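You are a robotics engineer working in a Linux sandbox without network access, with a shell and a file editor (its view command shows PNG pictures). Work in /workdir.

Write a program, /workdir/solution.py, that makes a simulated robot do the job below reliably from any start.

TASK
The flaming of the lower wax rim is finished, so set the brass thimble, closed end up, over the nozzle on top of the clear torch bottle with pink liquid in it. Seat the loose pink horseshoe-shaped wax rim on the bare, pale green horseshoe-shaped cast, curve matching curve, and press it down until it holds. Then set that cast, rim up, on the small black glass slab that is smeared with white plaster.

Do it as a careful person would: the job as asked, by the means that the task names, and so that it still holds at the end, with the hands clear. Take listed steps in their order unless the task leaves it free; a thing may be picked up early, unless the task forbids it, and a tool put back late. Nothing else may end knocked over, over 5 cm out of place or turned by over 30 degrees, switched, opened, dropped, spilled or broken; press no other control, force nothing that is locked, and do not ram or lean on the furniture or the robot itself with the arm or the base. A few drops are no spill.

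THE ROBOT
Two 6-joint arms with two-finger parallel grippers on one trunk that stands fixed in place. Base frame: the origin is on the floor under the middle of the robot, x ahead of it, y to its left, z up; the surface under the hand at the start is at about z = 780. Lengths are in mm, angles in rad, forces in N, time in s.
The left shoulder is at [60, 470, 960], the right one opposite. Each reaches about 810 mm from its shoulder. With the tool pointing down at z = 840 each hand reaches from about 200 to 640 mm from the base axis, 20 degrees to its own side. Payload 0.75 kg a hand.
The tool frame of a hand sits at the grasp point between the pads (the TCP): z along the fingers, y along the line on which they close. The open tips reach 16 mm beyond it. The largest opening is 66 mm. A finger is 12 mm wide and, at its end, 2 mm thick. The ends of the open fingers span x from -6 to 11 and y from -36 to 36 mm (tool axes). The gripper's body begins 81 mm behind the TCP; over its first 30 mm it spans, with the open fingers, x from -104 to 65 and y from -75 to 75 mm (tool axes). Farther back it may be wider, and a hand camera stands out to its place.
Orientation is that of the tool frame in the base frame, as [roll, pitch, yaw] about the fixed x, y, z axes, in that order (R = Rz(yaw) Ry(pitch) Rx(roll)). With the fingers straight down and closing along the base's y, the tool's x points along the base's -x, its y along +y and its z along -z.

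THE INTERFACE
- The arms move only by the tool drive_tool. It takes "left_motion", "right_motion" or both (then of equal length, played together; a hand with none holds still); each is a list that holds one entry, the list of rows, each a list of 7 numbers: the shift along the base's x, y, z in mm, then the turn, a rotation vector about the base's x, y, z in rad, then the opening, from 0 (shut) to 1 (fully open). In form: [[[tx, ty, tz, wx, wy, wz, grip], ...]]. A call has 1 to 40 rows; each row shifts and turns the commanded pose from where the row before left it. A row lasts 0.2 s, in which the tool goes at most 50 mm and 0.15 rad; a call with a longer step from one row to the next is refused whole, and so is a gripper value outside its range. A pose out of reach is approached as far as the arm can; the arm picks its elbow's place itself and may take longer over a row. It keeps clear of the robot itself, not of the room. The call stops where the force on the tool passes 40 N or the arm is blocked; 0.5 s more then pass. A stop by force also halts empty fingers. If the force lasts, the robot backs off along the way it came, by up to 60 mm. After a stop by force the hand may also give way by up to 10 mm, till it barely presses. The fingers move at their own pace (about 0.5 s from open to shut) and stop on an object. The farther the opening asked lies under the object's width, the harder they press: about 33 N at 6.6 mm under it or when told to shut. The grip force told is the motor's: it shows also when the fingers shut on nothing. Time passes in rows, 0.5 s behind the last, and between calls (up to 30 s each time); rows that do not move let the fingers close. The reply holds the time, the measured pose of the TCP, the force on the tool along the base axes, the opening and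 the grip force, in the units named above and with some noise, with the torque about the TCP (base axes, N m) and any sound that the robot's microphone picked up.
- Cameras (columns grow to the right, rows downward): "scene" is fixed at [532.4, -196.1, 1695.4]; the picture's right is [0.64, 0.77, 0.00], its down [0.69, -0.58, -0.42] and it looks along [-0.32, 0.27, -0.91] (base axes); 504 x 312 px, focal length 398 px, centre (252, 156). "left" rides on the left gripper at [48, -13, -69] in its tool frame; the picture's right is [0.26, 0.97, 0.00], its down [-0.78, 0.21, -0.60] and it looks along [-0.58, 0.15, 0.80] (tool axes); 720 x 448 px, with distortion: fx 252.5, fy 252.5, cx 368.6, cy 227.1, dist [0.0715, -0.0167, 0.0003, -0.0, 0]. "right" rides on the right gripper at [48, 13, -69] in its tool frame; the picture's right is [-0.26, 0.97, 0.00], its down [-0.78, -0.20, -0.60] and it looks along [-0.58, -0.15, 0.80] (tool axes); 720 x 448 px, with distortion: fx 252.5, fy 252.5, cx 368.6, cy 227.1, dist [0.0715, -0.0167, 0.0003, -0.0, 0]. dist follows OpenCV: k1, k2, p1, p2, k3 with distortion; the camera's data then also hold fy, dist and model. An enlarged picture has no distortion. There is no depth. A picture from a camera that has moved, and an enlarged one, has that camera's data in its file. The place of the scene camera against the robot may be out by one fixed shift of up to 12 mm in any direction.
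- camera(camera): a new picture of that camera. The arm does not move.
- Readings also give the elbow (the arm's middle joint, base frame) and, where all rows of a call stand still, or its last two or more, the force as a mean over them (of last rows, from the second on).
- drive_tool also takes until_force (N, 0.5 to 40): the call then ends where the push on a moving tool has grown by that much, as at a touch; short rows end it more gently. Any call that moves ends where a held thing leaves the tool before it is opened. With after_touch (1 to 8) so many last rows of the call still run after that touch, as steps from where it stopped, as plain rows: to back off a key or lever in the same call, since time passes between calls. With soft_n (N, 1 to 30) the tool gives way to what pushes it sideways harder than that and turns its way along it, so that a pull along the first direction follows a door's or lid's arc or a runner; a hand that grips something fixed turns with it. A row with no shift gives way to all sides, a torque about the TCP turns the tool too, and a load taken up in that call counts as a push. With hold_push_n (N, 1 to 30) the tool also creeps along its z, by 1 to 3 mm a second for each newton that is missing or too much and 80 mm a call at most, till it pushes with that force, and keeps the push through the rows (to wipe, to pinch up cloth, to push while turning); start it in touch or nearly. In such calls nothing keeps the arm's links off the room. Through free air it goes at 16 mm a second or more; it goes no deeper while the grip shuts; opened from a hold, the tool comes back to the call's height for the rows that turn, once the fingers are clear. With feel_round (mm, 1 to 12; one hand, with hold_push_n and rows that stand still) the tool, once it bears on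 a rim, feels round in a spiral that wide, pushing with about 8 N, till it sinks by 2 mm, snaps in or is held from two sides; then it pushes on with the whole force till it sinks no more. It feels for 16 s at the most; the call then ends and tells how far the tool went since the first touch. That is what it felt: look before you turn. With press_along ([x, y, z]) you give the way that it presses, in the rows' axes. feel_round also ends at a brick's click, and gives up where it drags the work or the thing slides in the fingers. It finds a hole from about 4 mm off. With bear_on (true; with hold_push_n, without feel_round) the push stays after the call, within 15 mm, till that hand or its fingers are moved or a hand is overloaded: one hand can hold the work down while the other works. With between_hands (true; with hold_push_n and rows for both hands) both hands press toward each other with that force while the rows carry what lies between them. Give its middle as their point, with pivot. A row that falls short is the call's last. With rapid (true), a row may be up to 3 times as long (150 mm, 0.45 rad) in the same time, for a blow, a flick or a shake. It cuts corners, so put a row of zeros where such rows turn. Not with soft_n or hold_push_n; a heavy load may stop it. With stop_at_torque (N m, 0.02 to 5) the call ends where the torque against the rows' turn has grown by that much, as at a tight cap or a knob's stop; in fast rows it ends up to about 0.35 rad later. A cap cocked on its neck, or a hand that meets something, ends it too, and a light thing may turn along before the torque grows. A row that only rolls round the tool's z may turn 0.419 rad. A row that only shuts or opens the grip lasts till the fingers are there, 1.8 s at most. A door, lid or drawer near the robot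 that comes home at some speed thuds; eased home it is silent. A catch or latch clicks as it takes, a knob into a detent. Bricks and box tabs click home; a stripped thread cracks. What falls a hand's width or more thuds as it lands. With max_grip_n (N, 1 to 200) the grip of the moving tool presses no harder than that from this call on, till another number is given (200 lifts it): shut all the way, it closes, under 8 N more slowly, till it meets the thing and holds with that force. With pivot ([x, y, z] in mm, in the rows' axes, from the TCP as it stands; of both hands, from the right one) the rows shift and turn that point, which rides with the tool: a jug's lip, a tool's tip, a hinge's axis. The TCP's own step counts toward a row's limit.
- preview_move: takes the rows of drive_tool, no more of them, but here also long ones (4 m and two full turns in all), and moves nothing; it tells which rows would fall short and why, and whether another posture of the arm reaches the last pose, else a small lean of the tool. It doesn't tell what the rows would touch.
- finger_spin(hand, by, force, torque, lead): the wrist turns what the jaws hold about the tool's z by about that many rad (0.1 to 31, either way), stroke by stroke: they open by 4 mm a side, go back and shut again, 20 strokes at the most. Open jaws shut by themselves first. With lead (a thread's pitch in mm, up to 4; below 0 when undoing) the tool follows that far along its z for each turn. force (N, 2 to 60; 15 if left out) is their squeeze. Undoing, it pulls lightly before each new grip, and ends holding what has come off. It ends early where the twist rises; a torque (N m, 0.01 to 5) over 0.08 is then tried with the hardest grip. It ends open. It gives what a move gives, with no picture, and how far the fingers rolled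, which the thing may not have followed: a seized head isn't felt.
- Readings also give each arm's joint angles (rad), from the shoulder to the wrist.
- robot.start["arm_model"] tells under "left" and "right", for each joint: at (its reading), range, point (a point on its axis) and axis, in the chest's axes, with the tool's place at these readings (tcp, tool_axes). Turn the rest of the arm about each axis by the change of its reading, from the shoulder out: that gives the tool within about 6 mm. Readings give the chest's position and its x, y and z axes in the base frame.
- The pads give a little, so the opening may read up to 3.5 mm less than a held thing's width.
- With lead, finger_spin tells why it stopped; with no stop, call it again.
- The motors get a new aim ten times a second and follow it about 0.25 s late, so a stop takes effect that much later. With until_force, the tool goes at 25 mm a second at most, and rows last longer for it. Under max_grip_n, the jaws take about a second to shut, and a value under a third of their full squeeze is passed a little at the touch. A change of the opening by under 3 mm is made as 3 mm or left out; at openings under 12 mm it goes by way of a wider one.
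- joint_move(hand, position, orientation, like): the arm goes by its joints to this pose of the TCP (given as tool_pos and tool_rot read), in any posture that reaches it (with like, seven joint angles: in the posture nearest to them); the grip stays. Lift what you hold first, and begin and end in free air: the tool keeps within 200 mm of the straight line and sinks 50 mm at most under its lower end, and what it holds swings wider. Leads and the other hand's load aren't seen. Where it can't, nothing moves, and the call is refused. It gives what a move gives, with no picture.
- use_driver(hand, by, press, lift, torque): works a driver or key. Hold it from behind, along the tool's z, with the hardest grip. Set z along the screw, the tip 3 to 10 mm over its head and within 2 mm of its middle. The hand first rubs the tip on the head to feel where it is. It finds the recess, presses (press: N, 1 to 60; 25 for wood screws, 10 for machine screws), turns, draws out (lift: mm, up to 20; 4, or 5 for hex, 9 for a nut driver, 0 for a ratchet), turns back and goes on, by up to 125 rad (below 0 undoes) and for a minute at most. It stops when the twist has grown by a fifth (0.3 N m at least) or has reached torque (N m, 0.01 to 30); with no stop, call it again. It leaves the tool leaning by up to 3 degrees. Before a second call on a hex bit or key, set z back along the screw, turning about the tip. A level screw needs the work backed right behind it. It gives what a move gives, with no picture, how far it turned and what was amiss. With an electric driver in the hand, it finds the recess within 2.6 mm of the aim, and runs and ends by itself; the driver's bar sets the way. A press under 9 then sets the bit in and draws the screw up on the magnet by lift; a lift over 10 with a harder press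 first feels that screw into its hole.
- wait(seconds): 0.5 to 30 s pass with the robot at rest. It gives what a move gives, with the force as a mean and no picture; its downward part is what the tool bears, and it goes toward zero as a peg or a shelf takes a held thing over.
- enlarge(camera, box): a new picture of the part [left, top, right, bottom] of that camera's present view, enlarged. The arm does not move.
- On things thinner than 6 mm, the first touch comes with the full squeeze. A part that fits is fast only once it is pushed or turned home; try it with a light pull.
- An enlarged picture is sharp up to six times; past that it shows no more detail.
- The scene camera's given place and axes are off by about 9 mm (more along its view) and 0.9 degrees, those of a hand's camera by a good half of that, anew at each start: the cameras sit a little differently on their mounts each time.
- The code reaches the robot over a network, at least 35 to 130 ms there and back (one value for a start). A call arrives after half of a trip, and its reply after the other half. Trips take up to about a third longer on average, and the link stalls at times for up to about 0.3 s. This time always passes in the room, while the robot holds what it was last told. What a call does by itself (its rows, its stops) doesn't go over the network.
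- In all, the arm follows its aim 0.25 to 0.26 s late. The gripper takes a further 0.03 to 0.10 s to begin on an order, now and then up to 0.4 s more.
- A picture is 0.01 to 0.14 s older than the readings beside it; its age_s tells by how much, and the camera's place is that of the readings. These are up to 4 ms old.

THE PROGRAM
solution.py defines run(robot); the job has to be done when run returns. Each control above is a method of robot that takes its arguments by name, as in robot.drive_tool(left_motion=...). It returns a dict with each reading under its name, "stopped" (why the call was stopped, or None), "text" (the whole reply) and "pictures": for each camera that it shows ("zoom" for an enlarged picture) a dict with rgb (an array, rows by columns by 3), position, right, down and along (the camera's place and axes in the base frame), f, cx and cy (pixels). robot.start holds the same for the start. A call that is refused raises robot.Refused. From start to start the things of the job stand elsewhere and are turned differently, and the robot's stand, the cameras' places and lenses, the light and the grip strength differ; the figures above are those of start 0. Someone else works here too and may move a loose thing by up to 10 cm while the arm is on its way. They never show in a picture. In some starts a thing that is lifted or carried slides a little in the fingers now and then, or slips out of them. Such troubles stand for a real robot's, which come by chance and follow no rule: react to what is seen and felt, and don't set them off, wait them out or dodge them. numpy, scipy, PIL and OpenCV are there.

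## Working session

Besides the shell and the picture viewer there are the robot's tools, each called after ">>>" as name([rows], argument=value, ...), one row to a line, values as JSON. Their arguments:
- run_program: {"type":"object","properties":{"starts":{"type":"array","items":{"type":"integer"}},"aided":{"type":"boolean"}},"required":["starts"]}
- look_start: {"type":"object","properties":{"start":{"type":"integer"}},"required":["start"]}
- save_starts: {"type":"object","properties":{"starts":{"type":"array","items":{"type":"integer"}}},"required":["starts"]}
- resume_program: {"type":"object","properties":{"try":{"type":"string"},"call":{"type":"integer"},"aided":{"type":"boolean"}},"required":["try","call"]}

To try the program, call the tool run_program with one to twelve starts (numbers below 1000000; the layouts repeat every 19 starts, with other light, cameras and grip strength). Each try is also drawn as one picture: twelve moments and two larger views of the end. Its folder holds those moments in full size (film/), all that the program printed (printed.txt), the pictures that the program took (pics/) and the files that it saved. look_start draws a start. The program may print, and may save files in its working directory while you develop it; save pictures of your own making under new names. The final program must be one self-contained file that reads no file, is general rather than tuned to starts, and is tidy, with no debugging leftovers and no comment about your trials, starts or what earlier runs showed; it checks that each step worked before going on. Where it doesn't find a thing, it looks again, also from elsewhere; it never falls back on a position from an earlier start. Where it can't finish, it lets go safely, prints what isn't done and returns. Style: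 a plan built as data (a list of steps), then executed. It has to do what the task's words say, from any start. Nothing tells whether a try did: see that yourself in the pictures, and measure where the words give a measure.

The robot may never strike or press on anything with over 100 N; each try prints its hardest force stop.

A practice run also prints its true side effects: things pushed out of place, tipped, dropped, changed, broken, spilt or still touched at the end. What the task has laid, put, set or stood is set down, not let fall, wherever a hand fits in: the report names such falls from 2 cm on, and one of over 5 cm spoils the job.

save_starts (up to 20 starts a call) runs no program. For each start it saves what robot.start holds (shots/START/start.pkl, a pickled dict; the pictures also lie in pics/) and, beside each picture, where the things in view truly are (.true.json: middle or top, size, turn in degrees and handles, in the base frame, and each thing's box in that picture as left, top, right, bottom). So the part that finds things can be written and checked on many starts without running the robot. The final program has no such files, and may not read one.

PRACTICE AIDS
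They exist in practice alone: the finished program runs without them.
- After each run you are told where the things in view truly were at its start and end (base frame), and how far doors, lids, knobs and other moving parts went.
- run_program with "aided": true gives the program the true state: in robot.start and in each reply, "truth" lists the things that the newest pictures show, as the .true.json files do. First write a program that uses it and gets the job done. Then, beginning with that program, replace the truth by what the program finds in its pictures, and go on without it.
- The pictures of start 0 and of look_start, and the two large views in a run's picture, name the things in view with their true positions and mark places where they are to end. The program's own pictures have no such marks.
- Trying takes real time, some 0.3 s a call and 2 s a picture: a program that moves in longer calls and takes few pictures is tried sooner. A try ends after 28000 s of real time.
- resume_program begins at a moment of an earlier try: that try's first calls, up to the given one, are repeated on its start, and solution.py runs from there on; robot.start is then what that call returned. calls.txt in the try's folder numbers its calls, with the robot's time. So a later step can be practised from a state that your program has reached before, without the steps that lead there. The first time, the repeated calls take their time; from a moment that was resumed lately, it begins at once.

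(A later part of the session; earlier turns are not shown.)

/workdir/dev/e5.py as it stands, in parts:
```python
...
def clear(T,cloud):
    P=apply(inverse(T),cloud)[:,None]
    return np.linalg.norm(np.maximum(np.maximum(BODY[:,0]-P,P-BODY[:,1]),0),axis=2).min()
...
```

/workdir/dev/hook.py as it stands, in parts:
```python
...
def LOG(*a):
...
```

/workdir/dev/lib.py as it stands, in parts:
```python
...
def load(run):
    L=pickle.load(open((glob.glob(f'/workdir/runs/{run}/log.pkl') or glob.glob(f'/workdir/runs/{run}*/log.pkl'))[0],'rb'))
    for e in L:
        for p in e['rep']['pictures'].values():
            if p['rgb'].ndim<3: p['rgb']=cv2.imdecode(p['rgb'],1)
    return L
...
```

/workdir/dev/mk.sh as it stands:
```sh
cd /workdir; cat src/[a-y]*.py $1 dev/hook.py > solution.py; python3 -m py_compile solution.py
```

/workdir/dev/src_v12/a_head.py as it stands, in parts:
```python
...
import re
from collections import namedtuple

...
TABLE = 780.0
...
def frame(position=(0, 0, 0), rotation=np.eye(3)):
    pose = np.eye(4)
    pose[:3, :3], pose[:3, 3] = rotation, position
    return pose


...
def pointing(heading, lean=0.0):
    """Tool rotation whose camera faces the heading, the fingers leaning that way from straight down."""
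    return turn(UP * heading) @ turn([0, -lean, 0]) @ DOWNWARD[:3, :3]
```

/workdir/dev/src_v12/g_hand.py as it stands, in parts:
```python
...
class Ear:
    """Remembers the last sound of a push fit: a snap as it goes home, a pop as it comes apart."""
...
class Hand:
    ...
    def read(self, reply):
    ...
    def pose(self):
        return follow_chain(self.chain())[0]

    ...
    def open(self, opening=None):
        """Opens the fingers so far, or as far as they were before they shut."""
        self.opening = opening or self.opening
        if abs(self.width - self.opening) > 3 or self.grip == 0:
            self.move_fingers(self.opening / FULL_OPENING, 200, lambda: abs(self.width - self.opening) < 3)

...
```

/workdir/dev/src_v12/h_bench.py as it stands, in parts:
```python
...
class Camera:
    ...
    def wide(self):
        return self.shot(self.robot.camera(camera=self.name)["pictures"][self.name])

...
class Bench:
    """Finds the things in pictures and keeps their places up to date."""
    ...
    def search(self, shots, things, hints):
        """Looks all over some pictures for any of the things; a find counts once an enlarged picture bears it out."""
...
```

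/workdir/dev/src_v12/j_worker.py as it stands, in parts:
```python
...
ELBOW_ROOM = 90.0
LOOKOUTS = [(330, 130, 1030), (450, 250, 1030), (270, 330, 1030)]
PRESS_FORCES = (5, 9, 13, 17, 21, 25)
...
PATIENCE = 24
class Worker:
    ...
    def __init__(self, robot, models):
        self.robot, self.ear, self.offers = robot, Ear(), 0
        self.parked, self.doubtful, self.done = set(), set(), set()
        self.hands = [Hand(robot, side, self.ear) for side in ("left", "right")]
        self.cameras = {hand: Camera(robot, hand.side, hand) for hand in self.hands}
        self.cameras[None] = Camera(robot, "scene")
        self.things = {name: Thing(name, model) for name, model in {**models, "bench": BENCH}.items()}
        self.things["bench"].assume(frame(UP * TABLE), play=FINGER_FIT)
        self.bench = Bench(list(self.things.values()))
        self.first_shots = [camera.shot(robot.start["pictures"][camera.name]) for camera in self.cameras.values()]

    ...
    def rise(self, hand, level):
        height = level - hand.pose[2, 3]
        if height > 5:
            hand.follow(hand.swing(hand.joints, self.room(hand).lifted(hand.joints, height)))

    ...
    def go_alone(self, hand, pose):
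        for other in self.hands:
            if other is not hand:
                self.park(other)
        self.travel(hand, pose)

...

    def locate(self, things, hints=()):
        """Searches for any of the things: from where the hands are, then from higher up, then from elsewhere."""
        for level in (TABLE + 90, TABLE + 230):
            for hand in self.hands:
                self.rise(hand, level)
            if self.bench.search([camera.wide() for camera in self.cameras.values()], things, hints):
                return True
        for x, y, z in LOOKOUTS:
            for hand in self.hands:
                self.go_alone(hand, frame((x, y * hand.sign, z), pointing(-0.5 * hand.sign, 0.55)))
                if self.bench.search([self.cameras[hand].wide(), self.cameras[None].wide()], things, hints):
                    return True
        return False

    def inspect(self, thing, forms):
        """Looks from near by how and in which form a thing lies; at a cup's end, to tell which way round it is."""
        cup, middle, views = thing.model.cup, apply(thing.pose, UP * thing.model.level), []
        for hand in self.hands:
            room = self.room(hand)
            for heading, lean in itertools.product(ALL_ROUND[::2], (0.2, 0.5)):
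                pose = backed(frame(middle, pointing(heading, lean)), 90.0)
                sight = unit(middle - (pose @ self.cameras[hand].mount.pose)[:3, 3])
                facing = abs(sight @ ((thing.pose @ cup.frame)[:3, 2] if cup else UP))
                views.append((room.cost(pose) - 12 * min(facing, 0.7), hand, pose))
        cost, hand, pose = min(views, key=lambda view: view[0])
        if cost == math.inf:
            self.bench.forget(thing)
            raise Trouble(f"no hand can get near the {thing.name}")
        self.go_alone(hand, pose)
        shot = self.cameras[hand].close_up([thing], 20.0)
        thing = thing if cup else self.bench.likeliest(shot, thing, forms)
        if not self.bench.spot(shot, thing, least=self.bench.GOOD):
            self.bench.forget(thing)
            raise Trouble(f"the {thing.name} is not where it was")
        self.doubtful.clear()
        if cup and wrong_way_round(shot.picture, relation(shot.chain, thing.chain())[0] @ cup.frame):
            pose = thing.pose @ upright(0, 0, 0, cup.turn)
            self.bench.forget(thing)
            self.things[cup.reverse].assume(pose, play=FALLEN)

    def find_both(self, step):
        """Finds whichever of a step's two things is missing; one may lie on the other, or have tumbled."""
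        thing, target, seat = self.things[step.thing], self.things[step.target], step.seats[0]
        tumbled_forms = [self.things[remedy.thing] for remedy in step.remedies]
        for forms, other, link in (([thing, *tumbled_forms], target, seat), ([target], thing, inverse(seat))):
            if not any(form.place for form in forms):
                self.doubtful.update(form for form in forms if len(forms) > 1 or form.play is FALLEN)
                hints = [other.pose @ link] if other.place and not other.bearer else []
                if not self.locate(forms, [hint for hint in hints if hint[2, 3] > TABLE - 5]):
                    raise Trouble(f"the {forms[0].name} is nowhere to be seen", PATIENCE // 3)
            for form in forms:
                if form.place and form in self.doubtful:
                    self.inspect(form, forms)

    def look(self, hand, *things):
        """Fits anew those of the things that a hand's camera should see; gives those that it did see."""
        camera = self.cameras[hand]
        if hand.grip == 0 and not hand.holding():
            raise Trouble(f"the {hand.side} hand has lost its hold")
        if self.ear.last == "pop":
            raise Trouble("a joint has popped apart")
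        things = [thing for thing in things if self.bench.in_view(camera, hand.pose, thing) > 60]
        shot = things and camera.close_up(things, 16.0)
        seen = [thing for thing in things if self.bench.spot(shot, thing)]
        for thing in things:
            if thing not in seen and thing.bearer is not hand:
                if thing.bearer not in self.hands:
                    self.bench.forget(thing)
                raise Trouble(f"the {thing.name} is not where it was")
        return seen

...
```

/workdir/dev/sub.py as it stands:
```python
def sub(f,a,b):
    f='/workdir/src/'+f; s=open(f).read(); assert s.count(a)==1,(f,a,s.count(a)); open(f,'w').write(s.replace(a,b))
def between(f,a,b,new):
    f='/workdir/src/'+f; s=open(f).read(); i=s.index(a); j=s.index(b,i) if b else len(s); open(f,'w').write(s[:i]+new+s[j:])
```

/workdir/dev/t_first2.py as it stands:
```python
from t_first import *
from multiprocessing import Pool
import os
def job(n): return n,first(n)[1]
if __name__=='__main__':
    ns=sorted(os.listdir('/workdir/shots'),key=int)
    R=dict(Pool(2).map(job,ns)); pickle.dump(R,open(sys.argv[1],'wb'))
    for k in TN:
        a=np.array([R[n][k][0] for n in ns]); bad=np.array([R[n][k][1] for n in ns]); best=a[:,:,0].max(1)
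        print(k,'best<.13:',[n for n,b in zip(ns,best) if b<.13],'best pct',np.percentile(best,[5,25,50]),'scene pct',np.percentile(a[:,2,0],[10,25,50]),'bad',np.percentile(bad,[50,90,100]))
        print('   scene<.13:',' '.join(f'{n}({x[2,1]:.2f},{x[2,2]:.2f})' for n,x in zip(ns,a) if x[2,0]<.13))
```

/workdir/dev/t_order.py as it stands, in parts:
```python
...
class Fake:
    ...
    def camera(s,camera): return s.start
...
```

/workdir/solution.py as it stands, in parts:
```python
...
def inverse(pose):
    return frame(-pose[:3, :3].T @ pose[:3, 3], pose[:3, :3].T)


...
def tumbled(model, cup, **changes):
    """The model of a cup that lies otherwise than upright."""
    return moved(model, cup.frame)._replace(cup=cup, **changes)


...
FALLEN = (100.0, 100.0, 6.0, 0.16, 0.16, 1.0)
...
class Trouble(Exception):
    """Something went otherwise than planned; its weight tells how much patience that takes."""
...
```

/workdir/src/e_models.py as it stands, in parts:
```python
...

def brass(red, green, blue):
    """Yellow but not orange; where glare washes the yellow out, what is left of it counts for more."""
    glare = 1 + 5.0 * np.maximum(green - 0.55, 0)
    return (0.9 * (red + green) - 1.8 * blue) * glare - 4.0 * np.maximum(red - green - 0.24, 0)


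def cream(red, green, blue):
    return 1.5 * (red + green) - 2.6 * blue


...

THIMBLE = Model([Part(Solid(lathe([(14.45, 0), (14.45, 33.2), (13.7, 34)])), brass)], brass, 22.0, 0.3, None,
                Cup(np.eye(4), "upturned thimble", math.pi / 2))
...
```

```bash
cd /workdir/dev && python3 - <<'E'
from sub import *
between('e_models.py','def brass(','def cream(','''def brass(red, green, blue):
    """Yellow but not orange; where glare washes the yellow out, what is left of it counts for more."""
    yellow, glare = 0.9 * (red + green) - 1.8 * blue, np.maximum(green - 0.55, 0)
    return np.maximum(yellow, np.minimum(yellow * (1 + 6 * glare), 1.0)) - 4.0 * np.maximum(red - green - 0.24, 0)


''')
sub('j_worker.py','LOOKOUTS = [(330, 130, 1030), (450, 250, 1030), (270, 330, 1030)]','LOOKOUTS = [(300, 110, 1030), (410, 190, 1030), (320, 300, 1030)]')
sub('j_worker.py','pointing(-0.5 * hand.sign, 0.55)','pointing(-0.25 * hand.sign, -0.2)')
E
cat > t_ab.py <<'E'
# replays logged runs with the code they ran with, and repeats each trace with the present code
import glob,pickle,sys,cv2,numpy as np,collections
from multiprocessing import Pool
def mod(d):
    g={'LOG':lambda *a:None,'print':lambda *a:None}; exec(''.join(open(f).read() for f in sorted(glob.glob(d+'/[a-y]*.py'))),g); return g
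class End(BaseException): pass
def job(f):
    A,B=mod('/workdir/dev/src_v12'),mod('/workdir/src'); L=pickle.load(open(f,'rb')); out=[]
    for e in L:
        for p in e['rep']['pictures'].values(): p['rgb']=cv2.imdecode(p['rgb'],1)
    class R:
        start=L[0]['rep']; Refused=KeyError; n=0
        def __getattr__(s,name):
            def call(**k):
                R.n+=1
                if R.n>=len(L) or L[R.n]['f']!=name: raise End
                return L[R.n]['rep']
            return call
    ma,mb={**A['MODELS'],**A['LATER_MODELS']},{**B['MODELS'],**B['LATER_MODELS']}; t=A['trace']
    def trace(p,h,m,*a):
        fa=t(p,h,m,*a); name=next((k for k in ma if ma[k] is m),'fingers'); fb=B['trace'](p,h,mb.get(name,m),*a)
        out.append((f.split('/')[-2],R.n,name,p.focal[0]>450,fa.agreement,fb.agreement,np.linalg.norm(fa.pose[:3,3]-fb.pose[:3,3]),fa.pose[:3,3])); return fa
    A['trace']=trace
    try: A['run'](R())
    except End: pass
    print(f.split('/')[-2],R.n,len(L),end='; ',flush=True)
    return out
O=sum(Pool(2).map(job,sorted(glob.glob('/workdir/runs/053*/log.pkl'))),[]); pickle.dump(O,open('/tmp/ab.pkl','wb')); print()
G=collections.defaultdict(list)
for o in O: G[o[2],bool(o[3])].append(o)
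for k,v in sorted(G.items()):
    a=np.array([o[4:7] for o in v]); g=a[:,0]>.68
    print(k,len(a),'good',g.sum(),'-> lost',(g&(a[:,1]<=.68)).sum(),'gained',(~g&(a[:,1]>.68)).sum(),*(('dAg',np.percentile((a[:,1]-a[:,0])[g],[0,50,100]).round(2),'dPose',np.percentile(a[g,2],[50,95,100]).round(2)) if g.any() else ()))
F=[o for o in O if o[2]=='fingers']
print('finger choice moves',[round(float(np.linalg.norm(max(F[k:k+12],key=lambda o:o[4])[7]-max(F[k:k+12],key=lambda o:o[5])[7])),1) for k in range(12,len(F),24)])
E
export OMP_NUM_THREADS=1; time python3 t_ab.py
```

```text
053_start312 89 90; 053_start314 83 84; 053_start313 101 102; 053_start315 84 85; 053_start316 116 117; 053_start318 106 107; 053_start317 100 101; 053_start319 115 116; 053_start322 83 84; 053_start320 111 112; 053_start321 114 115; 053_start323 153 154; 
('cast', False) 254 good 124 -> lost 1 gained 16 dAg [-0.06  0.    0.23] dPose [0. 0. 0.]
('cast', True) 32 good 32 -> lost 0 gained 0 dAg [0.   0.   0.01] dPose [0. 0. 0.]
('cast with the rim', False) 125 good 83 -> lost 0 gained 1 dAg [-0.    0.    0.01] dPose [0. 0. 0.]
('cast with the rim', True) 74 good 74 -> lost 0 gained 0 dAg [-0.01  0.    0.01] dPose [0. 0. 0.]
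('fingers', False) 576 good 364 -> lost 0 gained 21 dAg [-0.07  0.01  0.25] dPose [0. 0. 0.]
('rim', False) 431 good 87 -> lost 0 gained 87 dAg [-0.02  0.    0.19] dPose [0. 0. 0.]
('rim', True) 96 good 92 -> lost 0 gained 0 dAg [0.   0.   0.01] dPose [0. 0. 0.]
('slab', False) 235 good 116 -> lost 0 gained 0 dAg [-0.01  0.    0.13] dPose [0. 0. 0.]
('slab', True) 25 good 25 -> lost 0 gained 0 dAg [-0.  0.  0.] dPose [0. 0. 0.]
('thimble', False) 365 good 123 -> lost 2 gained 1 dAg [-0.19  0.    0.17] dPose [0.07 1.41 5.83]
('thimble', True) 115 good 101 -> lost 0 gained 1 dAg [-0.09  0.    0.01] dPose [0.   0.8  2.83]
('toppled thimble', False) 96 good 15 -> lost 5 gained 0 dAg [-0.35 -0.03  0.03] dPose [0.54 4.79 5.22]
('toppled thimble', True) 2 good 0 -> lost 0 gained 0
('torch', False) 237 good 109 -> lost 0 gained 0 dAg [-0.01  0.    0.06] dPose [0. 0. 0.]
('torch', True) 29 good 27 -> lost 0 gained 0 dAg [-0.01  0.    0.  ] dPose [0. 0. 0.]
('upturned rim', False) 173 good 11 -> lost 0 gained 19 dAg [-0.  0.  0.] dPose [0. 0. 0.]
('upturned rim', True) 28 good 16 -> lost 0 gained 0 dAg [0.   0.   0.01] dPose [0. 0. 0.]
('upturned thimble', False) 102 good 20 -> lost 0 gained 1 dAg [-0.2   0.    0.32] dPose [0.29 3.11 3.51]
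('upturned thimble', True) 6 good 4 -> lost 0 gained 0 dAg [0.   0.   0.01] dPose [0.   0.03 0.03]
finger choice moves [0.0, 0.0, 0.1, 0.9, 0.0, 0.0, 0.0, 0.2, 0.9, 0.0, 0.0, 0.0, 0.3, 0.1, 0.0, 0.0, 0.1, 1.0, 0.0, 0.0, 0.0, 0.3, 0.0, 0.0]
real	4m11.451s
user	8m2.133s
sys	0m0.985s
```

```bash
cd /workdir/dev && python3 - <<'E'
import pickle,numpy as np,cv2,glob
O=pickle.load(open('/tmp/ab.pkl','rb')); ims=[]
for o in O:
    if o[2]=='thimble' and o[3] and (o[4]>.68 or o[5]>.68) and (o[6]>.4 or abs(o[4]-o[5])>.04):
        print(o[0],o[1],'%.2f %.2f d%.1f'%o[4:7],'dist %.0f'%np.linalg.norm(o[7]))
        L=pickle.load(open(f'/workdir/runs/{o[0]}/log.pkl','rb')); ims.append(cv2.resize(cv2.imdecode(L[o[1]]['rep']['pictures']['zoom']['rgb'],1),(300,187)))
while len(ims)%4: ims.append(ims[0]*0)
cv2.imwrite('/tmp/a.png',np.vstack([np.hstack(ims[k:k+4]) for k in range(0,len(ims),4)]))
E
```

```text
053_start312 31 1.00 0.99 d0.5 dist 161
053_start312 88 0.95 0.88 d1.3 dist 841
053_start314 82 0.95 0.91 d2.5 dist 1261
053_start315 83 0.95 0.86 d0.6 dist 840
053_start316 115 0.97 0.91 d2.8 dist 861
053_start318 17 0.61 0.69 d0.5 dist 902
053_start318 52 0.96 0.90 d1.1 dist 149
053_start318 105 0.95 0.89 d0.8 dist 904
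053_start319 2 0.83 0.80 d0.4 dist 381
053_start322 82 0.95 0.94 d1.9 dist 850
```

View /tmp/a.png

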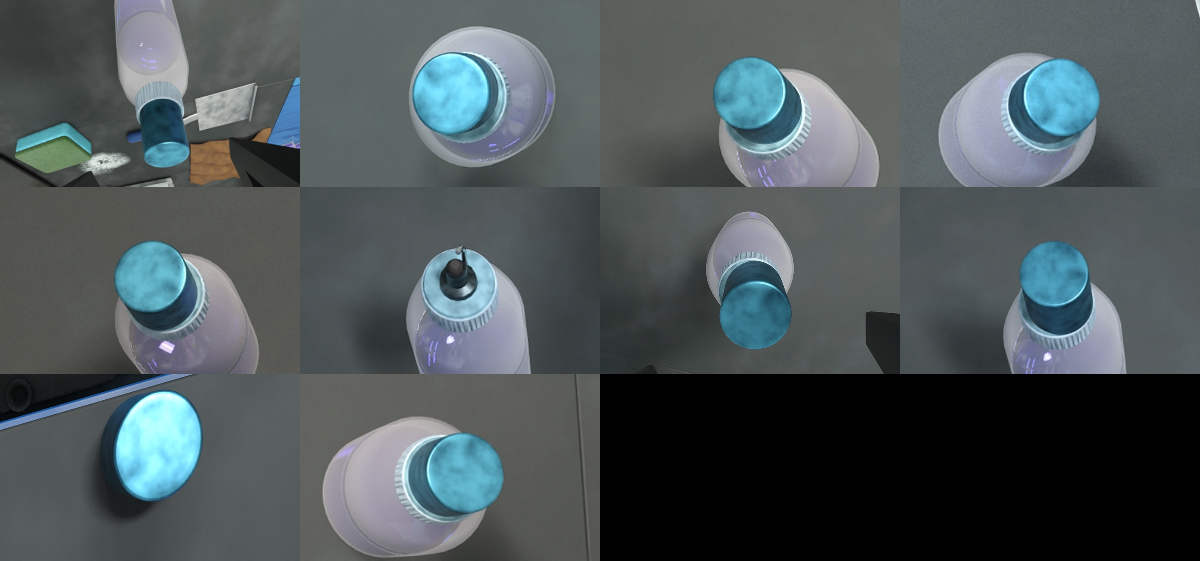

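```bash
cd /workdir/dev && python3 - <<'E'
from sub import *
between('e_models.py','def brass(','def cream(','''def brass(red, green, blue):
    return 0.9 * (red + green) - 1.8 * blue - 4.0 * np.maximum(red - green - 0.24, 0)


def gleam(red, green, blue):
    """Brass, made to count for more where glare washes out its colour."""
    return brass(red, green, blue) * (1 + 5.0 * np.maximum(green - 0.55, 0))


''')
sub('e_models.py','brass)], brass, 22.0','brass)], gleam, 22.0')
between('j_worker.py','    def locate(','    def inspect(','''    def locate(self, things, hints=()):
        """Searches for any of the things: from where the hands are, then from higher up, then from the lookouts.

        After each find that has proved false, it begins from somewhere else.
        """
        for level in (TABLE + 90, TABLE + 230)[self.false_finds:]:
            for hand in self.hands:
                self.rise(hand, level)
            if self.bench.search([camera.wide() for camera in self.cameras.values()], things, hints):
                return True
        lookouts = deque(itertools.product(LOOKOUTS, self.hands))
        lookouts.rotate(-self.false_finds)
        for (x, y, z), hand in lookouts:
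            self.go_alone(hand, frame((x, y * hand.sign, z), pointing(-0.25 * hand.sign, -0.2)))
            if self.bench.search([self.cameras[hand].wide(), self.cameras[None].wide()], things, hints):
                return True
        return False

''')
sub('a_head.py','from collections import namedtuple','from collections import deque, namedtuple')
sub('j_worker.py','self.robot, self.ear, self.offers = robot, Ear(), 0','self.robot, self.ear, self.offers, self.false_finds = robot, Ear(), 0, 0')
sub('j_worker.py','''        cost, hand, pose = min(views, key=lambda view: view[0])
        if cost == math.inf:
''','''        cost, hand, pose = min(views, key=lambda view: view[0])
        self.false_finds += 1
        if cost == math.inf:
''')
sub('j_worker.py','''        self.doubtful.clear()
''','''        self.doubtful, self.false_finds = set(), 0
''')
E
export OMP_NUM_THREADS=1; time python3 t_first2.py /tmp/first1.pkl
```

```text
Still running in the background as job /tmp/bash_jobs.1000/805fdb6e5794 (pid 10579).
```

```bash
cat /tmp/bash_jobs.1000/805fdb6e5794/stdout | cut -c1-420
```

```text
thimble best<.13: [] best pct [0.27 0.54 0.56] scene pct [0.14 0.26 0.42] bad [0.08 0.18 0.26]
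   scene<.13: 15(0.19,0.49) 319(0.00,0.00) 336(0.00,0.00) 348(0.00,0.00) 357(0.23,0.59) 1000(0.19,0.58) 1025(0.13,0.86)
torch best<.13: ['1008'] best pct [0.31 0.39 0.45] scene pct [0.   0.32 0.36] bad [0.05 0.08 0.11]
   scene<.13: 17(0.00,0.00) 18(0.00,0.00) 179(0.00,0.00) 336(0.00,0.00) 350(0.16,0.32) 359(0.00,0.00) 1008(0.00,0.00) 1010(0.00,0.00) 1030(0.00,0.00)
rim best<.13: [] best pct [0.37 0.41 0.45] scene pct [0.19 0.25 0.3 ] bad [0.05 0.17 0.31]
   scene<.13: 2(0.39,0.52) 1004(0.38,0.48) 1006(0.48,0.50) 1012(0.38,0.55) 1039(0.26,0.34)
cast best<.13: [] best pct [0.43 0.47 0.5 ] scene pct [0.18 0.31 0.36] bad [0.13 0.26 0.34]
   scene<.13: 15(0.41,0.34) 340(0.56,0.43) 1021(0.36,0.36) 1023(0.42,0.45) 1032(0.50,0.50) 1036(0.45,0.52)
slab best<.13: [] best pct [0.55 0.57 0.58] scene pct [0.2  0.47 0.56] bad [0.06 0.09 0.33]
   scene<.13: 6(0.00,0.00) 14(0.31,0.48) 350(0.00,0.00) 1015(0.00,0.00) 1020(0.00,0.00) 1031(0.00,0.00) 1036(0.00,0.00)
```

```bash
cd /workdir && cat > dev/blind.py <<'E'


_search = Bench.search
_count = [0]
def search(self, shots, things, hints):
    found = _search(self, shots, things, hints)
    if things[0].name == "thimble" and _count[0] < 9:
        _count[0] += 1
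        LOG("TEXT blind", _count[0], found, [(t.name, t.pose[:2, 3]) for t in things if t.place])
        for t in things: t.place = None
        return False
    return found
Bench.search = search
E
bash dev/mk.sh dev/blind.py
```

```text
(no output)
```

>>> run_program(starts=[357,341,1008])

```text
start 357: the program ran to its end; ended at 194 s after 134 calls; force stops 0; side effects: none; picture: runs/060_start357/film.png
truly, at the start (base frame, mm): tall snuffing thimble middle [251.0, -9.0, 797.0], turned 176.0 degrees; torch head middle [425.0, -67.0, 916.0], turned 145.0 degrees; lower jaw cast middle [372.0, 218.0, 791.0], turned 69.0 degrees; mixing slab middle [478.0, 86.0, 782.0], turned -13.0 degrees; alcohol torch middle [425.0, -67.0, 843.0], turned 145.0 degrees; lower wax rim middle [344.0, 20.0, 790.0], turned -90.0 degrees; plaster lump middle [517.0, 103.0, 789.0], turned -10.0 degrees; hot rim plate middle [570.0, -134.0, 789.0], turned -87.0 degrees
truly, at the end (base frame, mm): tall snuffing thimble middle [426.0, -68.0, 926.0], turned 49.0 degrees; torch head middle [425.0, -67.0, 916.0], turned 145.0 degrees; lower jaw cast middle [462.0, 74.0, 796.0], turned 47.0 degrees; mixing slab middle [478.0, 86.0, 782.0], turned -13.0 degrees; alcohol torch middle [425.0, -67.0, 843.0], turned 145.0 degrees; sponge middle [555.0, -350.0, 796.0]; lower wax rim middle [465.0, 71.0, 809.0], turned 47.0 degrees
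truly, parts that move: pliers handle turns from 0 (shut) to -22 (open) degrees: 0 at the start, 0 to 0 on the way, 0 at the end; curing box door turns from 0 (shut) to 115 (open) degrees: 0 at the start, 0 to 0 on the way, 0 at the end; start button slides from 0 (shut) to 3 (open) mm: -0 at the start, -0 to -0 on the way, -0 at the end; kitchen scale tare button slides from 0 (shut) to 2 (open) mm: -0 at the start, -0 to -0 on the way, -0 at the end; tooth box lid turns from 0 (shut) to 170 (open) degrees: -0 at the start, -0 to -0 on the way, -0 at the end; tooth box lid turns from 0 (shut) to 170 (open) degrees: -0 at the start, -0 to -0 on the way, -0 at the end; tooth box lid turns from 0 (shut) to 170 (open) degrees: -0 at the start, -0 to -0 on the way, -0 at the end; tooth box lid turns from 0 (shut) to 170 (open) degrees: -0 at the start, -0 to -0 on the way, -0 at the end
the thimble is nowhere to be seen

start 341: the program ran to its end; ended at 183 s after 130 calls; force stops 0; side effects: none; picture: runs/060_start341/film.png
truly, at the start (base frame, mm): tall snuffing thimble middle [254.0, 46.0, 797.0], turned 32.0 degrees; torch head middle [447.0, -186.0, 916.0], turned 89.0 degrees; lower jaw cast middle [284.0, 136.0, 791.0], turned 18.0 degrees; mixing slab middle [461.0, 71.0, 782.0], turned 1.0 degrees; alcohol torch middle [447.0, -186.0, 843.0], turned 89.0 degrees; lower wax rim middle [344.0, 20.0, 790.0], turned -90.0 degrees; hot rim plate middle [570.0, -134.0, 789.0], turned -87.0 degrees; plaster lump middle [495.0, 96.0, 789.0], turned 4.0 degrees; sponge middle [555.0, -350.0, 796.0]
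truly, at the end (base frame, mm): tall snuffing thimble middle [446.0, -186.0, 926.0], turned -55.0 degrees; torch head middle [447.0, -186.0, 916.0], turned 89.0 degrees; lower jaw cast middle [449.0, 55.0, 796.0], turned 61.0 degrees; mixing slab middle [461.0, 71.0, 782.0], turned 1.0 degrees; alcohol torch middle [447.0, -186.0, 843.0], turned 89.0 degrees; sponge middle [555.0, -350.0, 796.0]; lower wax rim middle [454.0, 52.0, 809.0], turned 61.0 degrees; plaster lump middle [495.0, 96.0, 789.0], turned 4.0 degrees
truly, parts that move: pliers handle turns from 0 (shut) to -22 (open) degrees: 0 at the start, 0 to 0 on the way, 0 at the end; curing box door turns from 0 (shut) to 115 (open) degrees: 0 at the start, 0 to 0 on the way, 0 at the end; start button slides from 0 (shut) to 3 (open) mm: -0 at the start, -0 to -0 on the way, -0 at the end; kitchen scale tare button slides from 0 (shut) to 2 (open) mm: -0 at the start, -0 to -0 on the way, -0 at the end; tooth box lid turns from 0 (shut) to 170 (open) degrees: -0 at the start, -0 to -0 on the way, -0 at the end
the thimble is nowhere to be seen

start 1008: the program ran to its end; ended at 184 s after 134 calls; force stops 0; side effects: none; picture: runs/060_start1008/film.png
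truly, at the start (base frame, mm): tall snuffing thimble middle [406.0, -63.0, 797.0], turned 179.0 degrees; torch head middle [523.0, 46.0, 916.0], turned 26.0 degrees; lower jaw cast middle [321.0, 214.0, 791.0], turned 102.0 degrees; mixing slab middle [527.0, 168.0, 782.0], turned -154.0 degrees; lower wax rim middle [394.0, 70.0, 790.0], turned -90.0 degrees; plaster lump middle [507.0, 130.0, 789.0], turned -151.0 degrees; alcohol torch middle [523.0, 46.0, 843.0], turned 26.0 degrees; hot rim plate middle [620.0, -84.0, 789.0], turned -87.0 degrees
truly, at the end (base frame, mm): tall snuffing thimble middle [524.0, 45.0, 926.0], turned 173.0 degrees; torch head middle [523.0, 46.0, 916.0], turned 26.0 degrees; lower jaw cast middle [554.0, 175.0, 796.0], turned 56.0 degrees; mixing slab middle [527.0, 168.0, 782.0], turned -154.0 degrees; plaster lump middle [507.0, 130.0, 789.0], turned -151.0 degrees; lower wax rim middle [558.0, 172.0, 809.0], turned 55.0 degrees; sponge middle [605.0, -300.0, 796.0]
truly, parts that move: curing box door turns from 0 (shut) to 115 (open) degrees: 0 at the start, 0 to 0 on the way, 0 at the end; start button slides from 0 (shut) to 3 (open) mm: -0 at the start, -0 to -0 on the way, -0 at the end; kitchen scale tare button slides from 0 (shut) to 2 (open) mm: -0 at the start, -0 to -0 on the way, -0 at the end; top drawer slides from 0 (shut) to 320 (open) mm: 0 at the start, 0 to 0 on the way, 0 at the end; tooth box lid turns from 0 (shut) to 170 (open) degrees: -0 at the start, -0 to -0 on the way, -0 at the end; tooth box lid turns from 0 (shut) to 170 (open) degrees: -0 at the start, -0 to -0 on the way, -0 at the end; tooth box lid turns from 0 (shut) to 170 (open) degrees: -0 at the start, -0 to -0 on the way, -0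 at the end; tooth box lid turns from 0 (shut) to 170 (open) degrees: -0 at the start, -0 to -0 on the way, -0 at the end
the thimble is nowhere to be seen
```

```bash
cd /workdir && for d in runs/057*; do echo $d; grep -E "blind|TROUBLE|STOP" $d/dev.txt | cut -c1-90; done
```

```text
runs/057*grep: runs/057*/dev.txt: No such file or directory
```

```bash
cd /workdir && for d in runs/060*; do echo $d; grep -E "blind|TROUBLE|STOP" $d/dev.txt | sed 's/array//; s/TEXT blind//' | cut -c1-70 | tr '\n' ';'; echo; done; grep -E "torch" runs/060_start1008/dev.txt | head -5 | cut -c1-150
```

```text
runs/060_start1008
[1]  1 True [('thimble', ([396.7, -64.9]))];[8]  2 True [('thimble', ([398.2, -66.1]))];[12]  3 True [('upturned thimble', ([398.3, -66.7]))];[17]  4 True [('thimble', ([400.5, -66.2]))];[22]  5 True [('upturned thimble', ([398.3, -67.9]))];[27]  6 True [('upturned thimble', ([398.3, -67.3]))];[32]  7 True [('upturned thimble', ([400.2, -66.7]))];[37]  8 True [('thimble', ([402.1, -65.9]))];[42]  9 True [('thimble', ([402.2, -65.9]))];[42] TROUBLE the thimble is nowhere to be seen;
runs/060_start341
[1]  1 True [('thimble', ([255.4,  55.2]))];[9]  2 True [('thimble', ([258.5,  47.1]))];[13]  3 True [('upturned thimble', ([259.1,  46.8]))];[18]  4 True [('upturned thimble', ([258.1,  46.4]))];[23]  5 True [('upturned thimble', ([258.2,  47.7]))];[28]  6 True [('upturned thimble', ([257.1,  45.8]))];[33]  7 True [('upturned thimble', ([257. ,  45.7]))];[38]  8 True [('upturned thimble', ([256. ,  46.5]))];[43]  9 True [('upturned thimble', ([254.6,  44.4]))];[43] TROUBLE the thimble is nowhere to be seen;
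runs/060_start357
[1]  1 True [('thimble', ([242.9, -36.9]))];[10]  2 True [('upturned thimble', ([254.1, -14.3]))];[15]  3 True [('thimble', ([254.3, -14.3]))];[20]  4 True [('upturned thimble', ([252.4, -12.1]))];[25]  5 True [('upturned thimble', ([252.6, -12.4]))];[29]  6 False [];[34]  7 False [];[39]  8 True [('thimble', ([251.5, -15.4]))];[44]  9 True [('upturned thimble', ([251.8, -11.7]))];[44] TROUBLE the thimble is nowhere to be seen;
[1] candidate torch scene 0.03 0.39 [505.2 134.3]
[1] candidate torch right 0.02 0.35 [387.1  61.8]
[1] candidate torch left 0.02 0.29 [309.4 211.9]
[52] candidate torch scene 0.33 0.92 [517.6  43.1]
[53] accept v035 torch scene merit 1.00 con 0.00 ag 1.00 len 764 sur 2.12 at [518.   43.4 843. ] yaw 0.2 tilt 0.3
```

```bash
cd /workdir/dev && python3 - <<'E'
from sub import *
between('j_worker.py','    def find_both(','    def look(self','''    def find_both(self, step):
        """Finds whichever of a step's two things is missing; one may lie on the other, or have tumbled."""
        thing, target, seat = self.things[step.thing], self.things[step.target], step.seats[0]
        groups = [thing, *(self.things[remedy.thing] for remedy in step.remedies)], [target]
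        for forms, other, link in zip(groups, (target, thing), (seat, inverse(seat))):
            if not any(form.place for form in forms):
                self.doubtful.update(form for form in forms if len(forms) > 1 or form.play is FALLEN)
                hints = [other.pose @ link] if other.place and not other.bearer else []
                if not self.locate(forms, [hint for hint in hints if hint[2, 3] > TABLE - 5]):
                    raise Trouble(f"the {forms[0].name} is nowhere to be seen", PATIENCE // 3)
        for forms in groups:
            for form in forms:
                if form.place and form in self.doubtful:
                    self.inspect(form, forms)

''')
sub('j_worker.py','self.doubtful, self.false_finds = set(), 0','self.doubtful, self.false_finds = self.doubtful - set(forms), 0')
E
python3 final.py | tail -2; cd ..; cp -r src dev/src_v13; cp solution.py dev/final_061.py
```

```text
unused def run
1729 lines, longest 120
```

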